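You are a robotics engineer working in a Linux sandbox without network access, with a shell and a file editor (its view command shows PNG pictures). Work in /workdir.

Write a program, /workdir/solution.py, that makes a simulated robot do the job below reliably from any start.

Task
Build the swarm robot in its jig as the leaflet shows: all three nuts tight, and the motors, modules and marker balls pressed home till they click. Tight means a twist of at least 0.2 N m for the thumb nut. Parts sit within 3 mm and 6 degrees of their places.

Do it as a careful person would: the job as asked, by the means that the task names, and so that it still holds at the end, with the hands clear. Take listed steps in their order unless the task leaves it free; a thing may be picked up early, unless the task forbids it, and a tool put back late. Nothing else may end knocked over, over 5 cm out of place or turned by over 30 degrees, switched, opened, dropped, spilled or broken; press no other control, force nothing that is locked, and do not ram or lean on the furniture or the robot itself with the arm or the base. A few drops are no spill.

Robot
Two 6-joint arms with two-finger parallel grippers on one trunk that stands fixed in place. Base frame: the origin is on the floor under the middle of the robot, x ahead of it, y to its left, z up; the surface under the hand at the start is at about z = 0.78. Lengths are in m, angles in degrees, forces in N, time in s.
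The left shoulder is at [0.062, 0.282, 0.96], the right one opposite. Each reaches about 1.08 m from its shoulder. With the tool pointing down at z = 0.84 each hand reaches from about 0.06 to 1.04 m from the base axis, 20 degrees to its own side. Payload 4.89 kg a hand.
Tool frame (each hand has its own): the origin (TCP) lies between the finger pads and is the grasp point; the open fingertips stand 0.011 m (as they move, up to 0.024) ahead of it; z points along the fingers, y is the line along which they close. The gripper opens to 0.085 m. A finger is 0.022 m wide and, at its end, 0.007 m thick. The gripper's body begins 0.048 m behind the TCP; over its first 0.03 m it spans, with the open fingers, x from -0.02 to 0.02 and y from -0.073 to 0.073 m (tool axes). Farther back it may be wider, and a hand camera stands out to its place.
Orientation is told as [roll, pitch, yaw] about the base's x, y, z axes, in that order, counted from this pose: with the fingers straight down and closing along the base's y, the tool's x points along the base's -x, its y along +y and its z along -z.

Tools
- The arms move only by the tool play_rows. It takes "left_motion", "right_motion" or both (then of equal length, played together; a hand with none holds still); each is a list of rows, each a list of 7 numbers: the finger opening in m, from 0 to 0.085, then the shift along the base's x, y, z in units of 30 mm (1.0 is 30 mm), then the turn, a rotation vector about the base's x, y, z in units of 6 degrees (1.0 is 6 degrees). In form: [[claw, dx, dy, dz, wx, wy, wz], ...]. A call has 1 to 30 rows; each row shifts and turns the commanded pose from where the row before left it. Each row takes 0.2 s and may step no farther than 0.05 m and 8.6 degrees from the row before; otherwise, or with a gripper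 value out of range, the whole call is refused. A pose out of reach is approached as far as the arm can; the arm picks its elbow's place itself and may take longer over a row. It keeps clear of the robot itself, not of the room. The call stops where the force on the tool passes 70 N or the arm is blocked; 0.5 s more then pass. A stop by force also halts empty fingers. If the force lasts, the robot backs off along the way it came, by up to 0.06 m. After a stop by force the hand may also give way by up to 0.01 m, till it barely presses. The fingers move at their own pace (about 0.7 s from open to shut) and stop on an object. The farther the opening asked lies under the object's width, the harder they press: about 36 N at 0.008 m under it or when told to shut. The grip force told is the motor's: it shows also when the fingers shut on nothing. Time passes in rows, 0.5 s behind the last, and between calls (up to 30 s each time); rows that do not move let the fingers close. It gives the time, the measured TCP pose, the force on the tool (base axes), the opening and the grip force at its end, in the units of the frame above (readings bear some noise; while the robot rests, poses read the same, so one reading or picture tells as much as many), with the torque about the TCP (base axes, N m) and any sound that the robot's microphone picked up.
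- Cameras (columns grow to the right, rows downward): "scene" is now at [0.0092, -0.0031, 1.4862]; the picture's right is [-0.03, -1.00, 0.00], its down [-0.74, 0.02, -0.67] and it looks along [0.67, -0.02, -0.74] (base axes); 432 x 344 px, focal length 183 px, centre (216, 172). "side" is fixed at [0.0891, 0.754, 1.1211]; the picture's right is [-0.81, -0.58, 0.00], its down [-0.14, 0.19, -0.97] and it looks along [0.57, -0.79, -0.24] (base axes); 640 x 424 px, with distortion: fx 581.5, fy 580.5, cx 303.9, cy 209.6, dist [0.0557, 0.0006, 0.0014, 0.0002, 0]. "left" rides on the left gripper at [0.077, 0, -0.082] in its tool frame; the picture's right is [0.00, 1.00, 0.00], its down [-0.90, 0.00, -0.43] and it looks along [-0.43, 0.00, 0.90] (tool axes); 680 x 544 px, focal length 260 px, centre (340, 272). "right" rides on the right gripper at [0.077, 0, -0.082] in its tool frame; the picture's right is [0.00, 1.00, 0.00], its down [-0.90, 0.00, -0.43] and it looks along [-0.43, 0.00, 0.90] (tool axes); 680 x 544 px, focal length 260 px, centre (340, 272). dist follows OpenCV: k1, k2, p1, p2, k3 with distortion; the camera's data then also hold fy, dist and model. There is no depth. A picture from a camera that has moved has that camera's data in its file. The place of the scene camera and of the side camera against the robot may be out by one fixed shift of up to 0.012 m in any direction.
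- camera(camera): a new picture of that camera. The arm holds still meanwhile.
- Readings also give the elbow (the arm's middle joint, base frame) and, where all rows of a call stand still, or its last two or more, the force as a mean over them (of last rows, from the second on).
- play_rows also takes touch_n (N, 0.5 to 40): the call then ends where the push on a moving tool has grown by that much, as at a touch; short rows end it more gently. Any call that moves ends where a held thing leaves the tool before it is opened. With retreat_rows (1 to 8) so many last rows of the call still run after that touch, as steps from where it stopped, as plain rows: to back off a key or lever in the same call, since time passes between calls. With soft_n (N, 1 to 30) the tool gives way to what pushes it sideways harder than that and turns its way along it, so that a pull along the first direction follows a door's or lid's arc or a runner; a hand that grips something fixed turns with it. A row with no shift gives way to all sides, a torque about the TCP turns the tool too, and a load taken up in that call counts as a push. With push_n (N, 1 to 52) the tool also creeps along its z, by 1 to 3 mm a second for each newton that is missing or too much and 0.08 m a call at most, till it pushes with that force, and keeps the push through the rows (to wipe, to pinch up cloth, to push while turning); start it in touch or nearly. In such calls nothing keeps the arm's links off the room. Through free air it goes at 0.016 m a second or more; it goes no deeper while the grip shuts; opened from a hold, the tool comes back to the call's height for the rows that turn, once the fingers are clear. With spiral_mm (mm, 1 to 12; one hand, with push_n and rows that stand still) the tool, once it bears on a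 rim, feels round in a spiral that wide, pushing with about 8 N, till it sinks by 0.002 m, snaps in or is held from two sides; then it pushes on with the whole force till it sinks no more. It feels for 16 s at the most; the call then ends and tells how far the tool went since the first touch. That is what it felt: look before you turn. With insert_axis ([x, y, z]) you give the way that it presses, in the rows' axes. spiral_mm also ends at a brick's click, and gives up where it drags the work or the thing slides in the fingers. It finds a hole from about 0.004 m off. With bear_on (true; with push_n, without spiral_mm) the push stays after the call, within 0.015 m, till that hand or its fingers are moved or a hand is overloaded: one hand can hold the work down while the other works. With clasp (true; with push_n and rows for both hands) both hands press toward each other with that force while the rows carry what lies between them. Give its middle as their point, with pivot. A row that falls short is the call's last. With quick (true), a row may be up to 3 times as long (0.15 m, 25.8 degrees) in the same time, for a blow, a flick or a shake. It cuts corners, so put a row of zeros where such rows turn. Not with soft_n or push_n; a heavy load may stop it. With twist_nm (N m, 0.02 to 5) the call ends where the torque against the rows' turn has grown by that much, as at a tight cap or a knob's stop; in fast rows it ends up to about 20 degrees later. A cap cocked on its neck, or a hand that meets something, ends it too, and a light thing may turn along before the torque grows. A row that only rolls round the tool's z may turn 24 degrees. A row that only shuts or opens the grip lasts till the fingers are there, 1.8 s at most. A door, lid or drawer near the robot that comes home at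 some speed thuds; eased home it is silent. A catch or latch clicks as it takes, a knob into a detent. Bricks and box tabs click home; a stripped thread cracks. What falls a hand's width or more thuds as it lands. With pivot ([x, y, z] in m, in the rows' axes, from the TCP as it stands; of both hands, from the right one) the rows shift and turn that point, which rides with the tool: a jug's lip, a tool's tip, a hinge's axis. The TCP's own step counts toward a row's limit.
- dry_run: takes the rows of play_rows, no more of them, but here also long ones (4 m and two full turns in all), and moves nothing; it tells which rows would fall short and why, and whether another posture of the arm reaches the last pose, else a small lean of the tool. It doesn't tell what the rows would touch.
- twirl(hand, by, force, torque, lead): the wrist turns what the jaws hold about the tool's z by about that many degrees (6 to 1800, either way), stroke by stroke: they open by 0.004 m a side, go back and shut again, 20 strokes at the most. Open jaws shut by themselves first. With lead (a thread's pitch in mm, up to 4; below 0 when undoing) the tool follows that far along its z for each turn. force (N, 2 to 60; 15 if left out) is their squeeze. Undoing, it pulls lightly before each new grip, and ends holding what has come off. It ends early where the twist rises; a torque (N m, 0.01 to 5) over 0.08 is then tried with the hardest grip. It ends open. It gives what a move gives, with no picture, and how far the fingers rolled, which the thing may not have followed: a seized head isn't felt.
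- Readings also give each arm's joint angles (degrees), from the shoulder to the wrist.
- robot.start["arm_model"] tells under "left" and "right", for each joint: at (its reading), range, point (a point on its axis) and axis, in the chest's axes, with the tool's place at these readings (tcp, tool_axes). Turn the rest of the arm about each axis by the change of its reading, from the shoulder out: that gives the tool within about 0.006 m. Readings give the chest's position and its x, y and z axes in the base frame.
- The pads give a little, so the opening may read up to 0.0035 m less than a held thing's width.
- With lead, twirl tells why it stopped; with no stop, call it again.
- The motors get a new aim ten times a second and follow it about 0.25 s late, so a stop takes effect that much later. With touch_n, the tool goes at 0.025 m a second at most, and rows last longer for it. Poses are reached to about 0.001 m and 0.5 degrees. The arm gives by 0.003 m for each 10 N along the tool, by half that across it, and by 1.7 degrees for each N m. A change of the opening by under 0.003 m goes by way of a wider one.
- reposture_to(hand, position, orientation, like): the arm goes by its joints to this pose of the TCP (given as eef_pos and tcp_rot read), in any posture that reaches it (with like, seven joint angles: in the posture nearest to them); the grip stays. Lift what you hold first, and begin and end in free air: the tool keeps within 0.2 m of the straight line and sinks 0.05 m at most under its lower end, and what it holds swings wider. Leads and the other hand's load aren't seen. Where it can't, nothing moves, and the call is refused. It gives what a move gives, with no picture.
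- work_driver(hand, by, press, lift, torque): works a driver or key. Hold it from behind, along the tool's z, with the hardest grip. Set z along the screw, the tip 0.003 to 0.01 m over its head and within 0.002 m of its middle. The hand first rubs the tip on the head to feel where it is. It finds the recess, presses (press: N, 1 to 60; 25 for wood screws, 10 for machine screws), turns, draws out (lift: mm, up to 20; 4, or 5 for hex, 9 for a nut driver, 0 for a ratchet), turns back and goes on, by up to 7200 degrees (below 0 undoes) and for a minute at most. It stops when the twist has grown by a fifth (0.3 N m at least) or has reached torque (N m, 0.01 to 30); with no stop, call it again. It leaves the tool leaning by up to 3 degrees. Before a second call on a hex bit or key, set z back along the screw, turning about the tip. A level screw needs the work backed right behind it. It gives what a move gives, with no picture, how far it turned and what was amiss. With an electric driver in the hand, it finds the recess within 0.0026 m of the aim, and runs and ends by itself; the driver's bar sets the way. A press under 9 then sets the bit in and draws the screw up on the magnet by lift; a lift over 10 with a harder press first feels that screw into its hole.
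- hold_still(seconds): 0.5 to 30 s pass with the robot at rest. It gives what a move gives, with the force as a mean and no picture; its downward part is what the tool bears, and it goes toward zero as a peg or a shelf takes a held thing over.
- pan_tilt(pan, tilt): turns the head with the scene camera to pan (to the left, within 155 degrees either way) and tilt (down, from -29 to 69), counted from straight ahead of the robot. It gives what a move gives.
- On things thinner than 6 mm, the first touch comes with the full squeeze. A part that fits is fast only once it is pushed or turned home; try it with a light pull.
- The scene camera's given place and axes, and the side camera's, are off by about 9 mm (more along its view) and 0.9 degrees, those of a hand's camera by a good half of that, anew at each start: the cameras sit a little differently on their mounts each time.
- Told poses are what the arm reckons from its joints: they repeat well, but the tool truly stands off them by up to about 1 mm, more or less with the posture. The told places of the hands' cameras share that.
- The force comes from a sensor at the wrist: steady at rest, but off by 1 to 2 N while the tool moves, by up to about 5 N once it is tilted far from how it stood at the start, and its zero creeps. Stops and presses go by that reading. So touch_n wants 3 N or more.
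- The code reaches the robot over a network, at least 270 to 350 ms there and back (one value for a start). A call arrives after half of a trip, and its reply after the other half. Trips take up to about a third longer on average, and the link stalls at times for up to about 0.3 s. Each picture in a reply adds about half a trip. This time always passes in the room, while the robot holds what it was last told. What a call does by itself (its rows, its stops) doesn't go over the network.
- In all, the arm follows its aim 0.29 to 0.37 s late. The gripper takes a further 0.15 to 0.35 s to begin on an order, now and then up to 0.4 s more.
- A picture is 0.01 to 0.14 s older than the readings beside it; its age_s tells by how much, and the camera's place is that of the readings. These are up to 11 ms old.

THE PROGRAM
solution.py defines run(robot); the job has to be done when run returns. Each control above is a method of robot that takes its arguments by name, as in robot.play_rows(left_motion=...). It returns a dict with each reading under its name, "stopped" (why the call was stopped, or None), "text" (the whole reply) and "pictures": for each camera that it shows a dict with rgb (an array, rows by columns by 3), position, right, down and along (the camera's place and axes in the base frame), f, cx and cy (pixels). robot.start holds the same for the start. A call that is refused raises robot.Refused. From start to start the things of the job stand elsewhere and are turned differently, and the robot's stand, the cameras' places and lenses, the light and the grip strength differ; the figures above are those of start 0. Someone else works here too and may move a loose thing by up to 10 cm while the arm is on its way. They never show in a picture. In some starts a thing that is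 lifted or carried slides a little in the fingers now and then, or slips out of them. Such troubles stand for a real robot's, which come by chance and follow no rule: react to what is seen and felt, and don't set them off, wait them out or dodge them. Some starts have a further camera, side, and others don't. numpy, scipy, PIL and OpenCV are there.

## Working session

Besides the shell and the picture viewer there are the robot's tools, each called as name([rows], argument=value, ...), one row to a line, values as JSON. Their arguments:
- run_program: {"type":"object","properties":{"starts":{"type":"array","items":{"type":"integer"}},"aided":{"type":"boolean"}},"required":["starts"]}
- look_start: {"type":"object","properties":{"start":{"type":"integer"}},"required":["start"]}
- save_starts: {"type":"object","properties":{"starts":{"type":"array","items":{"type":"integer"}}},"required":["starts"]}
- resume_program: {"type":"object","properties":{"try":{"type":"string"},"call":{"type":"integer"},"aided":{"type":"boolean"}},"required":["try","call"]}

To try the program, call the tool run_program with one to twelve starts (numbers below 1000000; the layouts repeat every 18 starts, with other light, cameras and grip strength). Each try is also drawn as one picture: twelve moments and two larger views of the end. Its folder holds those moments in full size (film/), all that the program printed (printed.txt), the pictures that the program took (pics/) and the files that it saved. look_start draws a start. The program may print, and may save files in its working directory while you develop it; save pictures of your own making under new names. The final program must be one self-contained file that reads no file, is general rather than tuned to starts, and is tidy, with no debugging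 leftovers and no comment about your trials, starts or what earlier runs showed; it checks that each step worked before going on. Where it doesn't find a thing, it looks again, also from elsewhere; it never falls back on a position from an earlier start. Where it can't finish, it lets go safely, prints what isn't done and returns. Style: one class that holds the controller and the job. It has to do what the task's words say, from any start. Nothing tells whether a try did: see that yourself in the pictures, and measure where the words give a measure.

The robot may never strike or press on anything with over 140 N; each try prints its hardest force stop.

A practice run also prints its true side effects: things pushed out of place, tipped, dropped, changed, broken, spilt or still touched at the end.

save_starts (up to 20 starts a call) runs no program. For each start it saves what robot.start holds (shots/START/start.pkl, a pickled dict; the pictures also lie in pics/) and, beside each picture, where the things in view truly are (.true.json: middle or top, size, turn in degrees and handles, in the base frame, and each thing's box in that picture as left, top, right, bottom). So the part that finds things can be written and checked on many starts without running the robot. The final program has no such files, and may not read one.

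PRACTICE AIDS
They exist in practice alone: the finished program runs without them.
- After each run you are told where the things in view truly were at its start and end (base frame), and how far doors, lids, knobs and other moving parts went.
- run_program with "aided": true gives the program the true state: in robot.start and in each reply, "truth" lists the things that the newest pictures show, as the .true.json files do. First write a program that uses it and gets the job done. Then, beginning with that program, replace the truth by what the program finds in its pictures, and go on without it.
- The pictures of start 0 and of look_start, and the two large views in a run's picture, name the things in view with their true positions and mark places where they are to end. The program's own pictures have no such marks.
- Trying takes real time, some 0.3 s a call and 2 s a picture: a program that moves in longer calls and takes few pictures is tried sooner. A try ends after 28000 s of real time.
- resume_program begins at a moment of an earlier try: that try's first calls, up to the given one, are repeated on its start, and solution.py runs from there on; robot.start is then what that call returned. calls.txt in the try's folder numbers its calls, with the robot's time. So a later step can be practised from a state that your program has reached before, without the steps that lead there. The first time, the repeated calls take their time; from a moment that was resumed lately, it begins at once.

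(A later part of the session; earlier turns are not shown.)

run_program(starts=[1,38,45,46,53,124,126,132,137,147], aided=true)

```text
start 1: the program ran to its end; ended at 113 s after 63 calls; force stops 0; side effects: none; picture: runs/019_start1/film.png
truly, at the start (base frame, m): battery pack middle [0.66, 0.389, 0.791], turned -133.0 degrees; spacer middle [0.572, 0.231, 0.798], turned 132.0 degrees; spacer middle [0.83, -0.18, 0.807], turned -1.0 degrees; spacer middle [0.74, 0.357, 0.798], turned -123.0 degrees; circuit board middle [0.73, -0.255, 0.82], turned -90.0 degrees; gear motor middle [0.822, 0.259, 0.805], turned -38.0 degrees; gear motor middle [0.651, -0.425, 0.809], turned 148.0 degrees; thumb nut middle [0.744, 0.252, 0.796], turned -45.0 degrees; thumb nut middle [0.706, 0.091, 0.796], turned 88.0 degrees; thumb nut middle [0.587, 0.314, 0.787], turned 3.0 degrees; radio module middle [0.654, 0.075, 0.803], turned 105.0 degrees; sensor module middle [0.575, -0.291, 0.794], turned 65.0 degrees; marker ball middle [0.609, -0.252, 0.802], turned 122.0 degrees; marker ball middle [0.577, -0.177, 0.793], turned 111.0 degrees; marker ball middle [0.731, -0.413, 0.802], turned -4.0 degrees; robot chassis middle [0.73, -0.07, 0.823], turned -90.0 degrees
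truly, at the end (base frame, m): battery pack middle [0.66, 0.389, 0.791], turned -133.0 degrees; spacer middle [0.572, 0.231, 0.798], turned 132.0 degrees; spacer middle [0.83, -0.18, 0.807], turned -1.0 degrees; spacer middle [0.74, 0.357, 0.798], turned -123.0 degrees; circuit board middle [0.73, -0.255, 0.82], turned -90.0 degrees; gear motor middle [0.822, 0.259, 0.805], turned -38.0 degrees; gear motor middle [0.651, -0.425, 0.809], turned 148.0 degrees; thumb nut middle [0.744, 0.252, 0.796], turned -45.0 degrees; thumb nut middle [0.706, 0.091, 0.796], turned 88.0 degrees; thumb nut middle [0.587, 0.314, 0.787], turned 3.0 degrees; radio module middle [0.654, 0.075, 0.803], turned 105.0 degrees; sensor module middle [0.575, -0.291, 0.794], turned 65.0 degrees; marker ball middle [0.609, -0.252, 0.802], turned 122.0 degrees; marker ball middle [0.577, -0.177, 0.793], turned 111.0 degrees; marker ball middle [0.731, -0.413, 0.802], turned -4.0 degrees
Looking again: the left arm was stopped (out of reach).
Looking again: the left arm was stopped (out of reach).
Looking again: the left arm was stopped (out of reach).
Looking again: the left arm was stopped (out of reach).
Stopping: the kit was not found. Not done: red motor, blue motor, battery, spacer, spacer, spacer, circuit board, thumb nut, thumb nut, thumb nut, radio module, sensor module, marker ball, marker ball, marker ball.

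start 38: the program ran to its end; ended at 1774 s after 672 calls; force stops 0; side effects: none; picture: runs/019_start38/film.png
truly, at the start (base frame, m): battery pack middle [0.689, 0.449, 0.8], turned -170.0 degrees; spacer middle [0.79, 0.217, 0.807], turned 177.0 degrees; spacer middle [0.525, -0.01, 0.787], turned 90.0 degrees; spacer middle [0.778, 0.26, 0.807], turned 13.0 degrees; circuit board middle [0.68, -0.105, 0.82], turned -90.0 degrees; gear motor middle [0.736, 0.354, 0.805], turned -159.0 degrees; gear motor middle [0.789, -0.316, 0.801], turned -83.0 degrees; thumb nut middle [0.541, 0.071, 0.791], turned 96.0 degrees; thumb nut middle [0.528, 0.262, 0.787], turned 146.0 degrees; thumb nut middle [0.802, 0.118, 0.796], turned -152.0 degrees; radio module middle [0.762, 0.219, 0.803], turned 87.0 degrees; sensor module middle [0.716, -0.35, 0.792], turned 10.0 degrees; marker ball middle [0.67, -0.25, 0.802], turned -151.0 degrees; marker ball middle [0.599, -0.352, 0.793], turned -1.0 degrees; marker ball middle [0.723, -0.251, 0.802], turned 57.0 degrees; robot chassis middle [0.68, 0.08, 0.823], turned -90.0 degrees
truly, at the end (base frame, m): battery pack middle [0.713, 0.081, 0.817], turned -90.0 degrees; spacer middle [0.743, 0.13, 0.823], turned -168.0 degrees; spacer middle [0.742, 0.03, 0.823], turned 149.0 degrees; spacer middle [0.619, 0.081, 0.823], turned 21.0 degrees; circuit board middle [0.681, 0.08, 0.862], turned -90.0 degrees; gear motor middle [0.658, 0.127, 0.816], turned -90.0 degrees; gear motor middle [0.658, 0.033, 0.816], turned -90.0 degrees; thumb nut middle [0.742, 0.03, 0.85], turned -128.0 degrees; thumb nut middle [0.618, 0.081, 0.85], turned 61.0 degrees; thumb nut middle [0.743, 0.13, 0.85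], turned 179.0 degrees; radio module middle [0.681, 0.122, 0.859], turned -90.0 degrees; sensor module middle [0.681, 0.038, 0.859], turned -90.0 degrees; marker ball middle [0.619, 0.133, 0.877], turned -131.0 degrees; marker ball middle [0.619, 0.029, 0.889], turned 91.0 degrees; marker ball middle [0.749, 0.08, 0.883], turned 92.0 degrees
Trying the blue motor again: it is no longer where it was.
Trying the blue motor again: it slipped out of the fingers.
Trying the blue motor again: it is no longer where it was.
Trying the spacer again: it slipped out of the fingers.
Trying the radio module again: it slipped out of the fingers.
The swarm robot is built.

start 45: the program ran to its end; ended at 1458 s after 510 calls; force stops 0; side effects: none; picture: runs/019_start45/film.png
truly, at the start (base frame, m): battery pack middle [0.653, 0.353, 0.8], turned 36.0 degrees; spacer middle [0.471, 0.187, 0.798], turned -101.0 degrees; spacer middle [0.581, 0.09, 0.807], turned -30.0 degrees; spacer middle [0.648, 0.442, 0.798], turned -162.0 degrees; circuit board middle [0.63, -0.205, 0.82], turned -90.0 degrees; gear motor middle [0.727, 0.14, 0.805], turned 109.0 degrees; gear motor middle [0.521, -0.4, 0.801], turned -81.0 degrees; thumb nut middle [0.488, 0.33, 0.789], turned 154.0 degrees; thumb nut middle [0.663, 0.097, 0.796], turned -43.0 degrees; thumb nut middle [0.491, 0.232, 0.791], turned 99.0 degrees; radio module middle [0.486, 0.059, 0.794], turned 69.0 degrees; sensor module middle [0.697, -0.445, 0.794], turned -10.0 degrees; marker ball middle [0.475, -0.178, 0.793], turned 94.0 degrees; marker ball middle [0.46, -0.408, 0.793], turned -38.0 degrees; marker ball middle [0.716, -0.304, 0.802], turned -141.0 degrees; robot chassis middle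 [0.63, -0.02, 0.823], turned -90.0 degrees
truly, at the end (base frame, m): battery pack middle [0.662, -0.02, 0.817], turned -90.0 degrees; spacer middle [0.692, -0.071, 0.823], turned -112.0 degrees; spacer middle [0.693, 0.029, 0.823], turned 62.0 degrees; spacer middle [0.568, -0.02, 0.823], turned 152.0 degrees; circuit board middle [0.63, -0.021, 0.862], turned -90.0 degrees; gear motor middle [0.608, 0.027, 0.816], turned -90.0 degrees; gear motor middle [0.608, -0.067, 0.816], turned -89.0 degrees; thumb nut middle [0.568, -0.02, 0.85], turned 42.0 degrees; thumb nut middle [0.692, 0.029, 0.85], turned -45.0 degrees; thumb nut middle [0.692, -0.071, 0.85], turned -104.0 degrees; radio module middle [0.63, 0.021, 0.859], turned 90.0 degrees; sensor module middle [0.629, -0.063, 0.859], turned 89.0 degrees; marker ball middle [0.698, -0.021, 0.883], turned 90.0 degrees; marker ball middle [0.567, -0.072, 0.889], turned -10.0 degrees; marker ball middle [0.568, 0.032, 0.877], turned -110.0 degrees
The swarm robot is built.

start 46: the program ran to its end; ended at 1894 s after 741 calls; force stops 0; side effects: none; picture: runs/019_start46/film.png
truly, at the start (base frame, m): battery pack middle [0.703, 0.409, 0.8], turned 63.0 degrees; spacer middle [0.626, 0.12, 0.807], turned -31.0 degrees; spacer middle [0.55, 0.391, 0.807], turned 31.0 degrees; spacer middle [0.473, 0.194, 0.807], turned 83.0 degrees; circuit board middle [0.58, -0.155, 0.82], turned -90.0 degrees; gear motor middle [0.444, 0.317, 0.801], turned -57.0 degrees; gear motor middle [0.613, -0.426, 0.796], turned -30.0 degrees; thumb nut middle [0.629, 0.415, 0.796], turned 146.0 degrees; thumb nut middle [0.699, 0.097, 0.796], turned 75.0 degrees; thumb nut middle [0.632,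 0.163, 0.796], turned -83.0 degrees; radio module middle [0.454, 0.16, 0.803], turned -141.0 degrees; sensor module middle [0.546, -0.403, 0.794], turned 68.0 degrees; marker ball middle [0.604, -0.354, 0.802], turned -122.0 degrees; marker ball middle [0.416, -0.305, 0.793], turned -179.0 degrees; marker ball middle [0.705, -0.434, 0.793], turned -107.0 degrees; robot chassis middle [0.58, 0.03, 0.823], turned -90.0 degrees
truly, at the end (base frame, m): battery pack middle [0.613, 0.03, 0.817], turned -90.0 degrees; spacer middle [0.642, 0.08, 0.823], turned 19.0 degrees; spacer middle [0.519, 0.029, 0.823], turned -12.0 degrees; spacer middle [0.642, -0.02, 0.823], turned 50.0 degrees; circuit board middle [0.581, 0.03, 0.862], turned -90.0 degrees; gear motor middle [0.558, 0.077, 0.816], turned -90.0 degrees; gear motor middle [0.558, -0.017, 0.816], turned -90.0 degrees; thumb nut middle [0.518, 0.03, 0.85], turned 38.0 degrees; thumb nut middle [0.642, 0.08, 0.85], turned -18.0 degrees; thumb nut middle [0.642, -0.02, 0.85], turned -116.0 degrees; radio module middle [0.581, 0.071, 0.859], turned 90.0 degrees; sensor module middle [0.581, -0.013, 0.859], turned 90.0 degrees; marker ball middle [0.649, 0.03, 0.883], turned -92.0 degrees; marker ball middle [0.416, -0.305, 0.793], turned -179.0 degrees; marker ball middle [0.705, -0.434, 0.793], turned -107.0 degrees; robot chassis middle [0.58, 0.03, 0.823], turned -90.0 degrees
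Trying the blue motor again: it slipped out of the fingers.
Trying the blue motor again: it does not click this side up.
Trying the spacer again: it slipped out of the fingers.
Trying the marker ball again: the right arm was stopped (out of reach).
Trying the marker ball again: the right arm was stopped (out of reach).
Trying the marker ball again: the right arm was stopped (out of reach).
Trying the marker ball again: the right arm was stopped (out of reach).
Trying the marker ball again: the right arm was stopped (out of reach).
Trying the marker ball again: the right arm was stopped (out of reach).
Trying the marker ball again: the right arm was stopped (out of reach).
Trying the marker ball again: the right arm was stopped (out of reach).
Trying the marker ball again: the right arm was stopped (out of reach).
Trying the marker ball again: the right arm was stopped (out of reach).
Trying the marker ball again: the right arm was stopped (out of reach).
Trying the marker ball again: the right arm was stopped (out of reach).
Trying the marker ball again: the right arm was stopped (out of reach).
Trying the marker ball again: the right arm was stopped (out of reach).
dev limit

start 53: the program ran to its end; ended at 1706 s after 635 calls; force stops 0; side effects: none; picture: runs/019_start53/film.png
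truly, at the start (base frame, m): battery pack middle [0.82, 0.44, 0.797], turned 5.0 degrees; spacer middle [0.583, 0.02, 0.798], turned -80.0 degrees; spacer middle [0.83, 0.319, 0.807], turned 101.0 degrees; spacer middle [0.607, -0.122, 0.807], turned -165.0 degrees; circuit board middle [0.73, -0.155, 0.82], turned -90.0 degrees; gear motor middle [0.654, 0.269, 0.805], turned 79.0 degrees; gear motor middle [0.6, -0.342, 0.801], turned -178.0 degrees; thumb nut middle [0.63, 0.415, 0.796], turned 90.0 degrees; thumb nut middle [0.84, 0.097, 0.796], turned 120.0 degrees; thumb nut middle [0.686, 0.143, 0.796], turned 31.0 degrees; radio module middle [0.813, 0.386, 0.803], turned -162.0 degrees; sensor module middle [0.637, -0.425, 0.794], turned -74.0 degrees; marker ball middle [0.572, -0.265, 0.793], turned 149.0 degrees; marker ball middle [0.572, -0.056, 0.793], turned -125.0 degrees; marker ball middle [0.61, -0.073, 0.802], turned 0.0 degrees; robot chassis middle [0.73, 0.03, 0.823], turned -90.0 degrees
truly, at the end (base frame, m): battery pack middle [0.763, 0.03, 0.817], turned -90.0 degrees; spacer middle [0.792, 0.079, 0.823], turned 65.0 degrees; spacer middle [0.668, 0.03, 0.823], turned 80.0 degrees; spacer middle [0.792, -0.021, 0.823], turned 164.0 degrees; circuit board middle [0.73, 0.029, 0.862], turned -90.0 degrees; gear motor middle [0.708, 0.077, 0.816], turned -90.0 degrees; gear motor middle [0.708, -0.017, 0.816], turned -90.0 degrees; thumb nut middle [0.668, 0.03, 0.85], turned -20.0 degrees; thumb nut middle [0.792, 0.08, 0.85], turned 62.0 degrees; thumb nut middle [0.792, -0.02, 0.85], turned 16.0 degrees; radio module middle [0.73, 0.071, 0.859], turned 90.0 degrees; sensor module middle [0.73, -0.013, 0.859], turned 89.0 degrees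; marker ball middle [0.668, -0.022, 0.889], turned -180.0 degrees; marker ball middle [0.668, 0.082, 0.877], turned -126.0 degrees; marker ball middle [0.798, 0.029, 0.883], turned -6.0 degrees
Trying the red motor again: it slipped out of the fingers.
Trying the red motor again: it does not click this side up.
Trying the spacer again: it slipped out of the fingers.
The swarm robot is built.

start 124: the program ran to its end; ended at 1781 s after 630 calls; force stops 0; side effects: none; picture: runs/019_start124/film.png
truly, at the start (base frame, m): battery pack middle [0.626, 0.175, 0.8], turned 40.0 degrees; spacer middle [0.569, 0.353, 0.787], turned 4.0 degrees; spacer middle [0.424, 0.058, 0.798], turned -48.0 degrees; spacer middle [0.59, 0.394, 0.787], turned 160.0 degrees; circuit board middle [0.58, -0.255, 0.82], turned -90.0 degrees; gear motor middle [0.514, 0.344, 0.801], turned -95.0 degrees; gear motor middle [0.514, -0.52, 0.796], turned -166.0 degrees; thumb nut middle [0.436, 0.114, 0.787], turned 180.0 degrees; thumb nut middle [0.483, 0.236, 0.796], turned -125.0 degrees; thumb nut middle [0.696, -0.019, 0.796], turned -49.0 degrees; radio module middle [0.451, 0.158, 0.803], turned -93.0 degrees; sensor module middle [0.652, -0.492, 0.794], turned 4.0 degrees; marker ball middle [0.55, -0.434, 0.802], turned -123.0 degrees; marker ball middle [0.423, -0.296, 0.793], turned -22.0 degrees; marker ball middle [0.425, -0.144, 0.793], turned 34.0 degrees; robot chassis middle [0.58, -0.07, 0.823], turned -90.0 degrees
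truly, at the end (base frame, m): battery pack middle [0.613, -0.07, 0.817], turned -91.0 degrees; spacer middle [0.642, -0.12, 0.823], turned -32.0 degrees; spacer middle [0.643, -0.02, 0.823], turned -59.0 degrees; spacer middle [0.518, -0.07, 0.823], turned -155.0 degrees; circuit board middle [0.58, -0.07, 0.862], turned -90.0 degrees; gear motor middle [0.559, -0.023, 0.816], turned -90.0 degrees; gear motor middle [0.558, -0.117, 0.816], turned -90.0 degrees; thumb nut middle [0.642, -0.12, 0.85], turned 150.0 degrees; thumb nut middle [0.518, -0.07, 0.85], turned 150.0 degrees; thumb nut middle [0.643, -0.02, 0.85], turned 157.0 degrees; radio module middle [0.58, -0.027, 0.859], turned -90.0 degrees; sensor module middle [0.58, -0.112, 0.859], turned 90.0 degrees; marker ball middle [0.519, -0.122, 0.889], turned -88.0 degrees; marker ball middle [0.518, -0.018, 0.877], turned 3.0 degrees; marker ball middle [0.648, -0.07, 0.883], turned 36.0 degrees
Trying the spacer again: it slipped out of the fingers.
Trying the thumb nut again: it slipped out of the fingers.
The swarm robot is built.

start 126: the program ran to its end; ended at 672 s after 342 calls; force stops 0; side effects: bot motor red on the floor; picture: runs/019_start126/film.png
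truly, at the start (base frame, m): battery pack middle [0.685, 0.324, 0.8], turned -166.0 degrees; spacer middle [0.833, 0.124, 0.787], turned -90.0 degrees; spacer middle [0.788, 0.052, 0.807], turned -62.0 degrees; spacer middle [0.802, 0.261, 0.807], turned -138.0 degrees; circuit board middle [0.68, -0.205, 0.82], turned -90.0 degrees; gear motor middle [0.541, 0.307, 0.801], turned -165.0 degrees; gear motor middle [0.565, -0.392, 0.806], turned 110.0 degrees; thumb nut middle [0.526, 0.108, 0.787], turned -78.0 degrees; thumb nut middle [0.52, -0.046, 0.787], turned -125.0 degrees; thumb nut middle [0.646, 0.418, 0.787], turned 120.0 degrees; radio module middle [0.54, 0.178, 0.794], turned 73.0 degrees; sensor module middle [0.779, -0.438, 0.794], turned -168.0 degrees; marker ball middle [0.642, -0.357, 0.802], turned 110.0 degrees; marker ball middle [0.666, -0.434, 0.789], turned 175.0 degrees; marker ball middle [0.789, -0.095, 0.802], turned 114.0 degrees; robot chassis middle [0.68, -0.02, 0.823], turned -90.0 degrees
truly, at the end (base frame, m): battery pack middle [0.685, 0.324, 0.8], turned -166.0 degrees; spacer middle [0.833, 0.124, 0.787], turned -90.0 degrees; spacer middle [0.788, 0.052, 0.807], turned -62.0 degrees; spacer middle [0.802, 0.261, 0.807], turned -138.0 degrees; circuit board middle [0.681, -0.205, 0.82], turned -90.0 degrees; gear motor middle [0.214, 0.447, 0.016], turned -64.0 degrees; gear motor middle [0.565, -0.392, 0.806], turned 110.0 degrees; thumb nut middle [0.526, 0.108, 0.787], turned -78.0 degrees; thumb nut middle [0.52, -0.046, 0.787], turned -125.0 degrees; thumb nut middle [0.646, 0.418, 0.787], turned 120.0 degrees; radio module middle [0.54, 0.178, 0.794], turned 73.0 degrees; sensor module middle [0.779, -0.438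, 0.794], turned -168.0 degrees; marker ball middle [0.642, -0.357, 0.802], turned 110.0 degrees; marker ball middle [0.666, -0.434, 0.789], turned 175.0 degrees; marker ball middle [0.789, -0.095, 0.802], turned 114.0 degrees
Trying the red motor again: it slipped out of the fingers.
Stopping: no red motor was found. Not done: red motor, blue motor, battery, spacer, spacer, spacer, circuit board, thumb nut, thumb nut, thumb nut, radio module, sensor module, marker ball, marker ball, marker ball.

start 132: the program ran to its end; ended at 1948 s after 745 calls; force stops 0; side effects: none; picture: runs/019_start132/film.png
truly, at the start (base frame, m): battery pack middle [0.612, 0.2, 0.8], turned -119.0 degrees; spacer middle [0.751, 0.161, 0.807], turned 8.0 degrees; spacer middle [0.604, -0.068, 0.807], turned -147.0 degrees; spacer middle [0.64, 0.415, 0.807], turned 150.0 degrees; circuit board middle [0.63, -0.155, 0.82], turned -90.0 degrees; gear motor middle [0.717, 0.382, 0.805], turned 145.0 degrees; gear motor middle [0.701, -0.38, 0.801], turned 24.0 degrees; thumb nut middle [0.52, 0.266, 0.796], turned 146.0 degrees; thumb nut middle [0.47, 0.007, 0.787], turned -122.0 degrees; thumb nut middle [0.742, 0.005, 0.796], turned -168.0 degrees; radio module middle [0.67, 0.136, 0.803], turned 180.0 degrees; sensor module middle [0.542, -0.365, 0.803], turned -84.0 degrees; marker ball middle [0.525, -0.086, 0.802], turned 129.0 degrees; marker ball middle [0.609, -0.306, 0.802], turned -95.0 degrees; marker ball middle [0.476, -0.063, 0.793], turned -8.0 degrees; robot chassis middle [0.63, 0.03, 0.823], turned -90.0 degrees
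truly, at the end (base frame, m): battery pack middle [0.663, 0.03, 0.817], turned -90.0 degrees; spacer middle [0.693, 0.08, 0.823], turned 40.0 degrees; spacer middle [0.692, -0.02, 0.823], turned 115.0 degrees; spacer middle [0.569, 0.03, 0.823], turned 106.0 degrees; circuit board middle [0.63, 0.03, 0.862], turned -91.0 degrees; gear motor middle [0.609, 0.077, 0.816], turned -90.0 degrees; gear motor middle [0.608, -0.017, 0.816], turned -90.0 degrees; thumb nut middle [0.568, 0.03, 0.85], turned 52.0 degrees; thumb nut middle [0.692, -0.02, 0.85], turned -107.0 degrees; thumb nut middle [0.693, 0.08, 0.85], turned 94.0 degrees; radio module middle [0.631, 0.072, 0.859], turned -91.0 degrees; sensor module middle [0.63, -0.011, 0.859], turned 89.0 degrees; marker ball middle [0.698, 0.029, 0.883], turned 91.0 degrees; marker ball middle [0.568, -0.021, 0.889], turned -94.0 degrees; marker ball middle [0.569, 0.083, 0.877], turned -20.0 degrees
Trying the red motor again: it slipped out of the fingers.
Trying the red motor again: it does not click this side up.
Trying the red motor again: it does not click this side up.
Trying the red motor again: it does not click this side up.
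Trying the sensor module again: it slipped out of the fingers.
Trying the marker ball again: it slipped out of the fingers.
The swarm robot is built.

start 137: the program ran to its end; ended at 1095 s after 517 calls; force stops 0; side effects: none; picture: runs/019_start137/film.png
truly, at the start (base frame, m): battery pack middle [0.582, 0.263, 0.8], turned 118.0 degrees; spacer middle [0.63, 0.1, 0.807], turned 26.0 degrees; spacer middle [0.416, 0.074, 0.807], turned 155.0 degrees; spacer middle [0.387, 0.395, 0.787], turned -135.0 degrees; circuit board middle [0.53, -0.205, 0.82], turned -90.0 degrees; gear motor middle [0.462, 0.397, 0.796], turned -178.0 degrees; gear motor middle [0.566, -0.478, 0.796], turned 0.0 degrees; thumb nut middle [0.649, -0.025, 0.796], turned 92.0 degrees; thumb nut middle [0.388, 0.266, 0.789], turned -170.0 degrees; thumb nut middle [0.493, 0.181, 0.796], turned 6.0 degrees; radio module middle [0.41, 0.222, 0.803], turned -100.0 degrees; sensor module middle [0.407, -0.283, 0.803], turned 167.0 degrees; marker ball middle [0.645, -0.149, 0.802], turned 83.0 degrees; marker ball middle [0.385, -0.237, 0.793], turned 77.0 degrees; marker ball middle [0.387, -0.099, 0.793], turned -3.0 degrees; robot leaflet middle [0.81, -0.1, 0.913], turned -80.0 degrees
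truly, at the end (base frame, m): battery pack middle [0.56, -0.019, 0.817], turned -90.0 degrees; spacer middle [0.591, 0.03, 0.823], turned 56.0 degrees; spacer middle [0.591, -0.07, 0.823], turned 153.0 degrees; spacer middle [0.468, -0.02, 0.823], turned -84.0 degrees; circuit board middle [0.53, -0.179, 0.82], turned -92.0 degrees; gear motor middle [0.507, 0.027, 0.816], turned -91.0 degrees; gear motor middle [0.507, -0.067, 0.816], turned -91.0 degrees; thumb nut middle [0.649, -0.025, 0.796], turned 92.0 degrees; thumb nut middle [0.388, 0.266, 0.789], turned -170.0 degrees; thumb nut middle [0.493, 0.181, 0.796], turned 6.0 degrees; radio module middle [0.41, 0.222, 0.803], turned -100.0 degrees; sensor module middle [0.407, -0.283, 0.803], turned 167.0 degrees; marker ball middle [0.645, -0.149, 0.802], turned 83.0 degrees; marker ball middle [0.385, -0.237, 0.793], turned 77.0 degrees; marker ball middle [0.387, -0.099, 0.793], turned -3.0 degrees
Trying the circuit board again: it slipped out of the fingers.
Stopping: no circuit board was found. Not done: circuit board, thumb nut, thumb nut, thumb nut, radio module, sensor module, marker ball, marker ball, marker ball.

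start 147: the program ran to its end; ended at 1036 s after 494 calls; force stops 0; side effects: none; picture: runs/019_start147/film.png
truly, at the start (base frame, m): battery pack middle [0.539, 0.346, 0.797], turned 27.0 degrees; spacer middle [0.707, 0.222, 0.807], turned -112.0 degrees; spacer middle [0.486, -0.067, 0.798], turned 151.0 degrees; spacer middle [0.508, 0.041, 0.807], turned -91.0 degrees; circuit board middle [0.63, -0.255, 0.82], turned -90.0 degrees; gear motor middle [0.515, 0.19, 0.801], turned 23.0 degrees; gear motor middle [0.679, -0.38, 0.805], turned 76.0 degrees; thumb nut middle [0.712, 0.266, 0.796], turned -40.0 degrees; thumb nut middle [0.748, -0.134, 0.796], turned -154.0 degrees; thumb nut middle [0.617, 0.233, 0.796], turned 24.0 degrees; radio module middle [0.555, 0.064, 0.803], turned 32.0 degrees; sensor module middle [0.504, -0.289, 0.803], turned 14.0 degrees; marker ball middle [0.475, -0.347, 0.793], turned 87.0 degrees; marker ball middle [0.756, -0.211, 0.802], turned -134.0 degrees; marker ball middle [0.478, -0.147, 0.793], turned 168.0 degrees; robot chassis middle [0.63, -0.07, 0.823], turned -90.0 degrees
truly, at the end (base frame, m): battery pack middle [0.663, -0.07, 0.817], turned -90.0 degrees; spacer middle [0.568, -0.07, 0.823], turned -135.0 degrees; spacer middle [0.692, -0.119, 0.823], turned 90.0 degrees; spacer middle [0.692, -0.02, 0.823], turned -117.0 degrees; circuit board middle [0.654, -0.207, 0.837], turned -99.0 degrees; gear motor middle [0.608, -0.023, 0.816], turned -89.0 degrees; gear motor middle [0.608, -0.117, 0.816], turned -90.0 degrees; thumb nut middle [0.712, 0.266, 0.796], turned -40.0 degrees; thumb nut middle [0.748, -0.134, 0.796], turned -154.0 degrees; thumb nut middle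 [0.617, 0.233, 0.796], turned 24.0 degrees; radio module middle [0.555, 0.064, 0.803], turned 32.0 degrees; sensor module middle [0.504, -0.289, 0.803], turned 14.0 degrees; marker ball middle [0.475, -0.347, 0.793], turned 87.0 degrees; marker ball middle [0.756, -0.211, 0.802], turned -134.0 degrees; marker ball middle [0.478, -0.147, 0.793], turned 168.0 degrees
Trying the circuit board again: it slipped out of the fingers.
Stopping: no circuit board was found. Not done: circuit board, thumb nut, thumb nut, thumb nut, radio module, sensor module, marker ball, marker ball, marker ball.
```

```bash
cd /workdir && ls dev dev/src runs | head -150 && wc -l dev/src/*.py
```

```text
dev:
aid.py
base.py
build.sh
bumps.py
cal0.py
collect.py
data.py
dropper.py
e1.py
e2.py
e3.py
ed.py
fake.py
g1.py
g2.py
g3.py
g4.py
geo.py
hands.py
lg.sh
logw.py
mont.py
names.py
notwirl.py
o.png
shape.py
sol.py
src
stats.py
stock
t.py
t10.py
t11.py
t12.py
t13.py
t14.py
t15.py
t16.py
t17.py
t18.py
t19.py
t2.py
t20.py
t21.py
t22.py
t23.py
t24.py
t25.py
t26.py
t3.py
t4.py
t5.py
t6.py
t7.py
t8.py
t9.py
util.py
v1.py

dev/src:
00_head.py
10_geometry.py
20_kit.py
30_arm.py
40_pictures.py
50_fitting.py
60_motion.py
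70_finding.py
80_handling.py

runs:
002_start0
004_start0
004_start12
004_start14
004_start2
005_start0
005_start14
005_start2
006_start13
007_start18
007_start20
007_start23
008_start21
008_start22
008_start25
008_start26
008_start27
008_start29
008_start30
008_start32
008_start33
010_start0
010_start14
010_start20
011_start0
011_start12
011_start13
011_start14
011_start15
011_start20
011_start4
011_start5
011_start9
012_start0
012_start1
012_start11
012_start14
012_start15
012_start20
012_start4
012_start5
012_start7
012_start8
013_start7
014_start7
015_start7
019_start1
019_start124
019_start126
019_start132
019_start137
019_start147
019_start38
019_start45
019_start46
019_start53
   22 dev/src/00_head.py
  109 dev/src/10_geometry.py
  123 dev/src/20_kit.py
   85 dev/src/30_arm.py
  103 dev/src/40_pictures.py
  196 dev/src/50_fitting.py
  225 dev/src/60_motion.py
  271 dev/src/70_finding.py
  384 dev/src/80_handling.py
 1518 total
```

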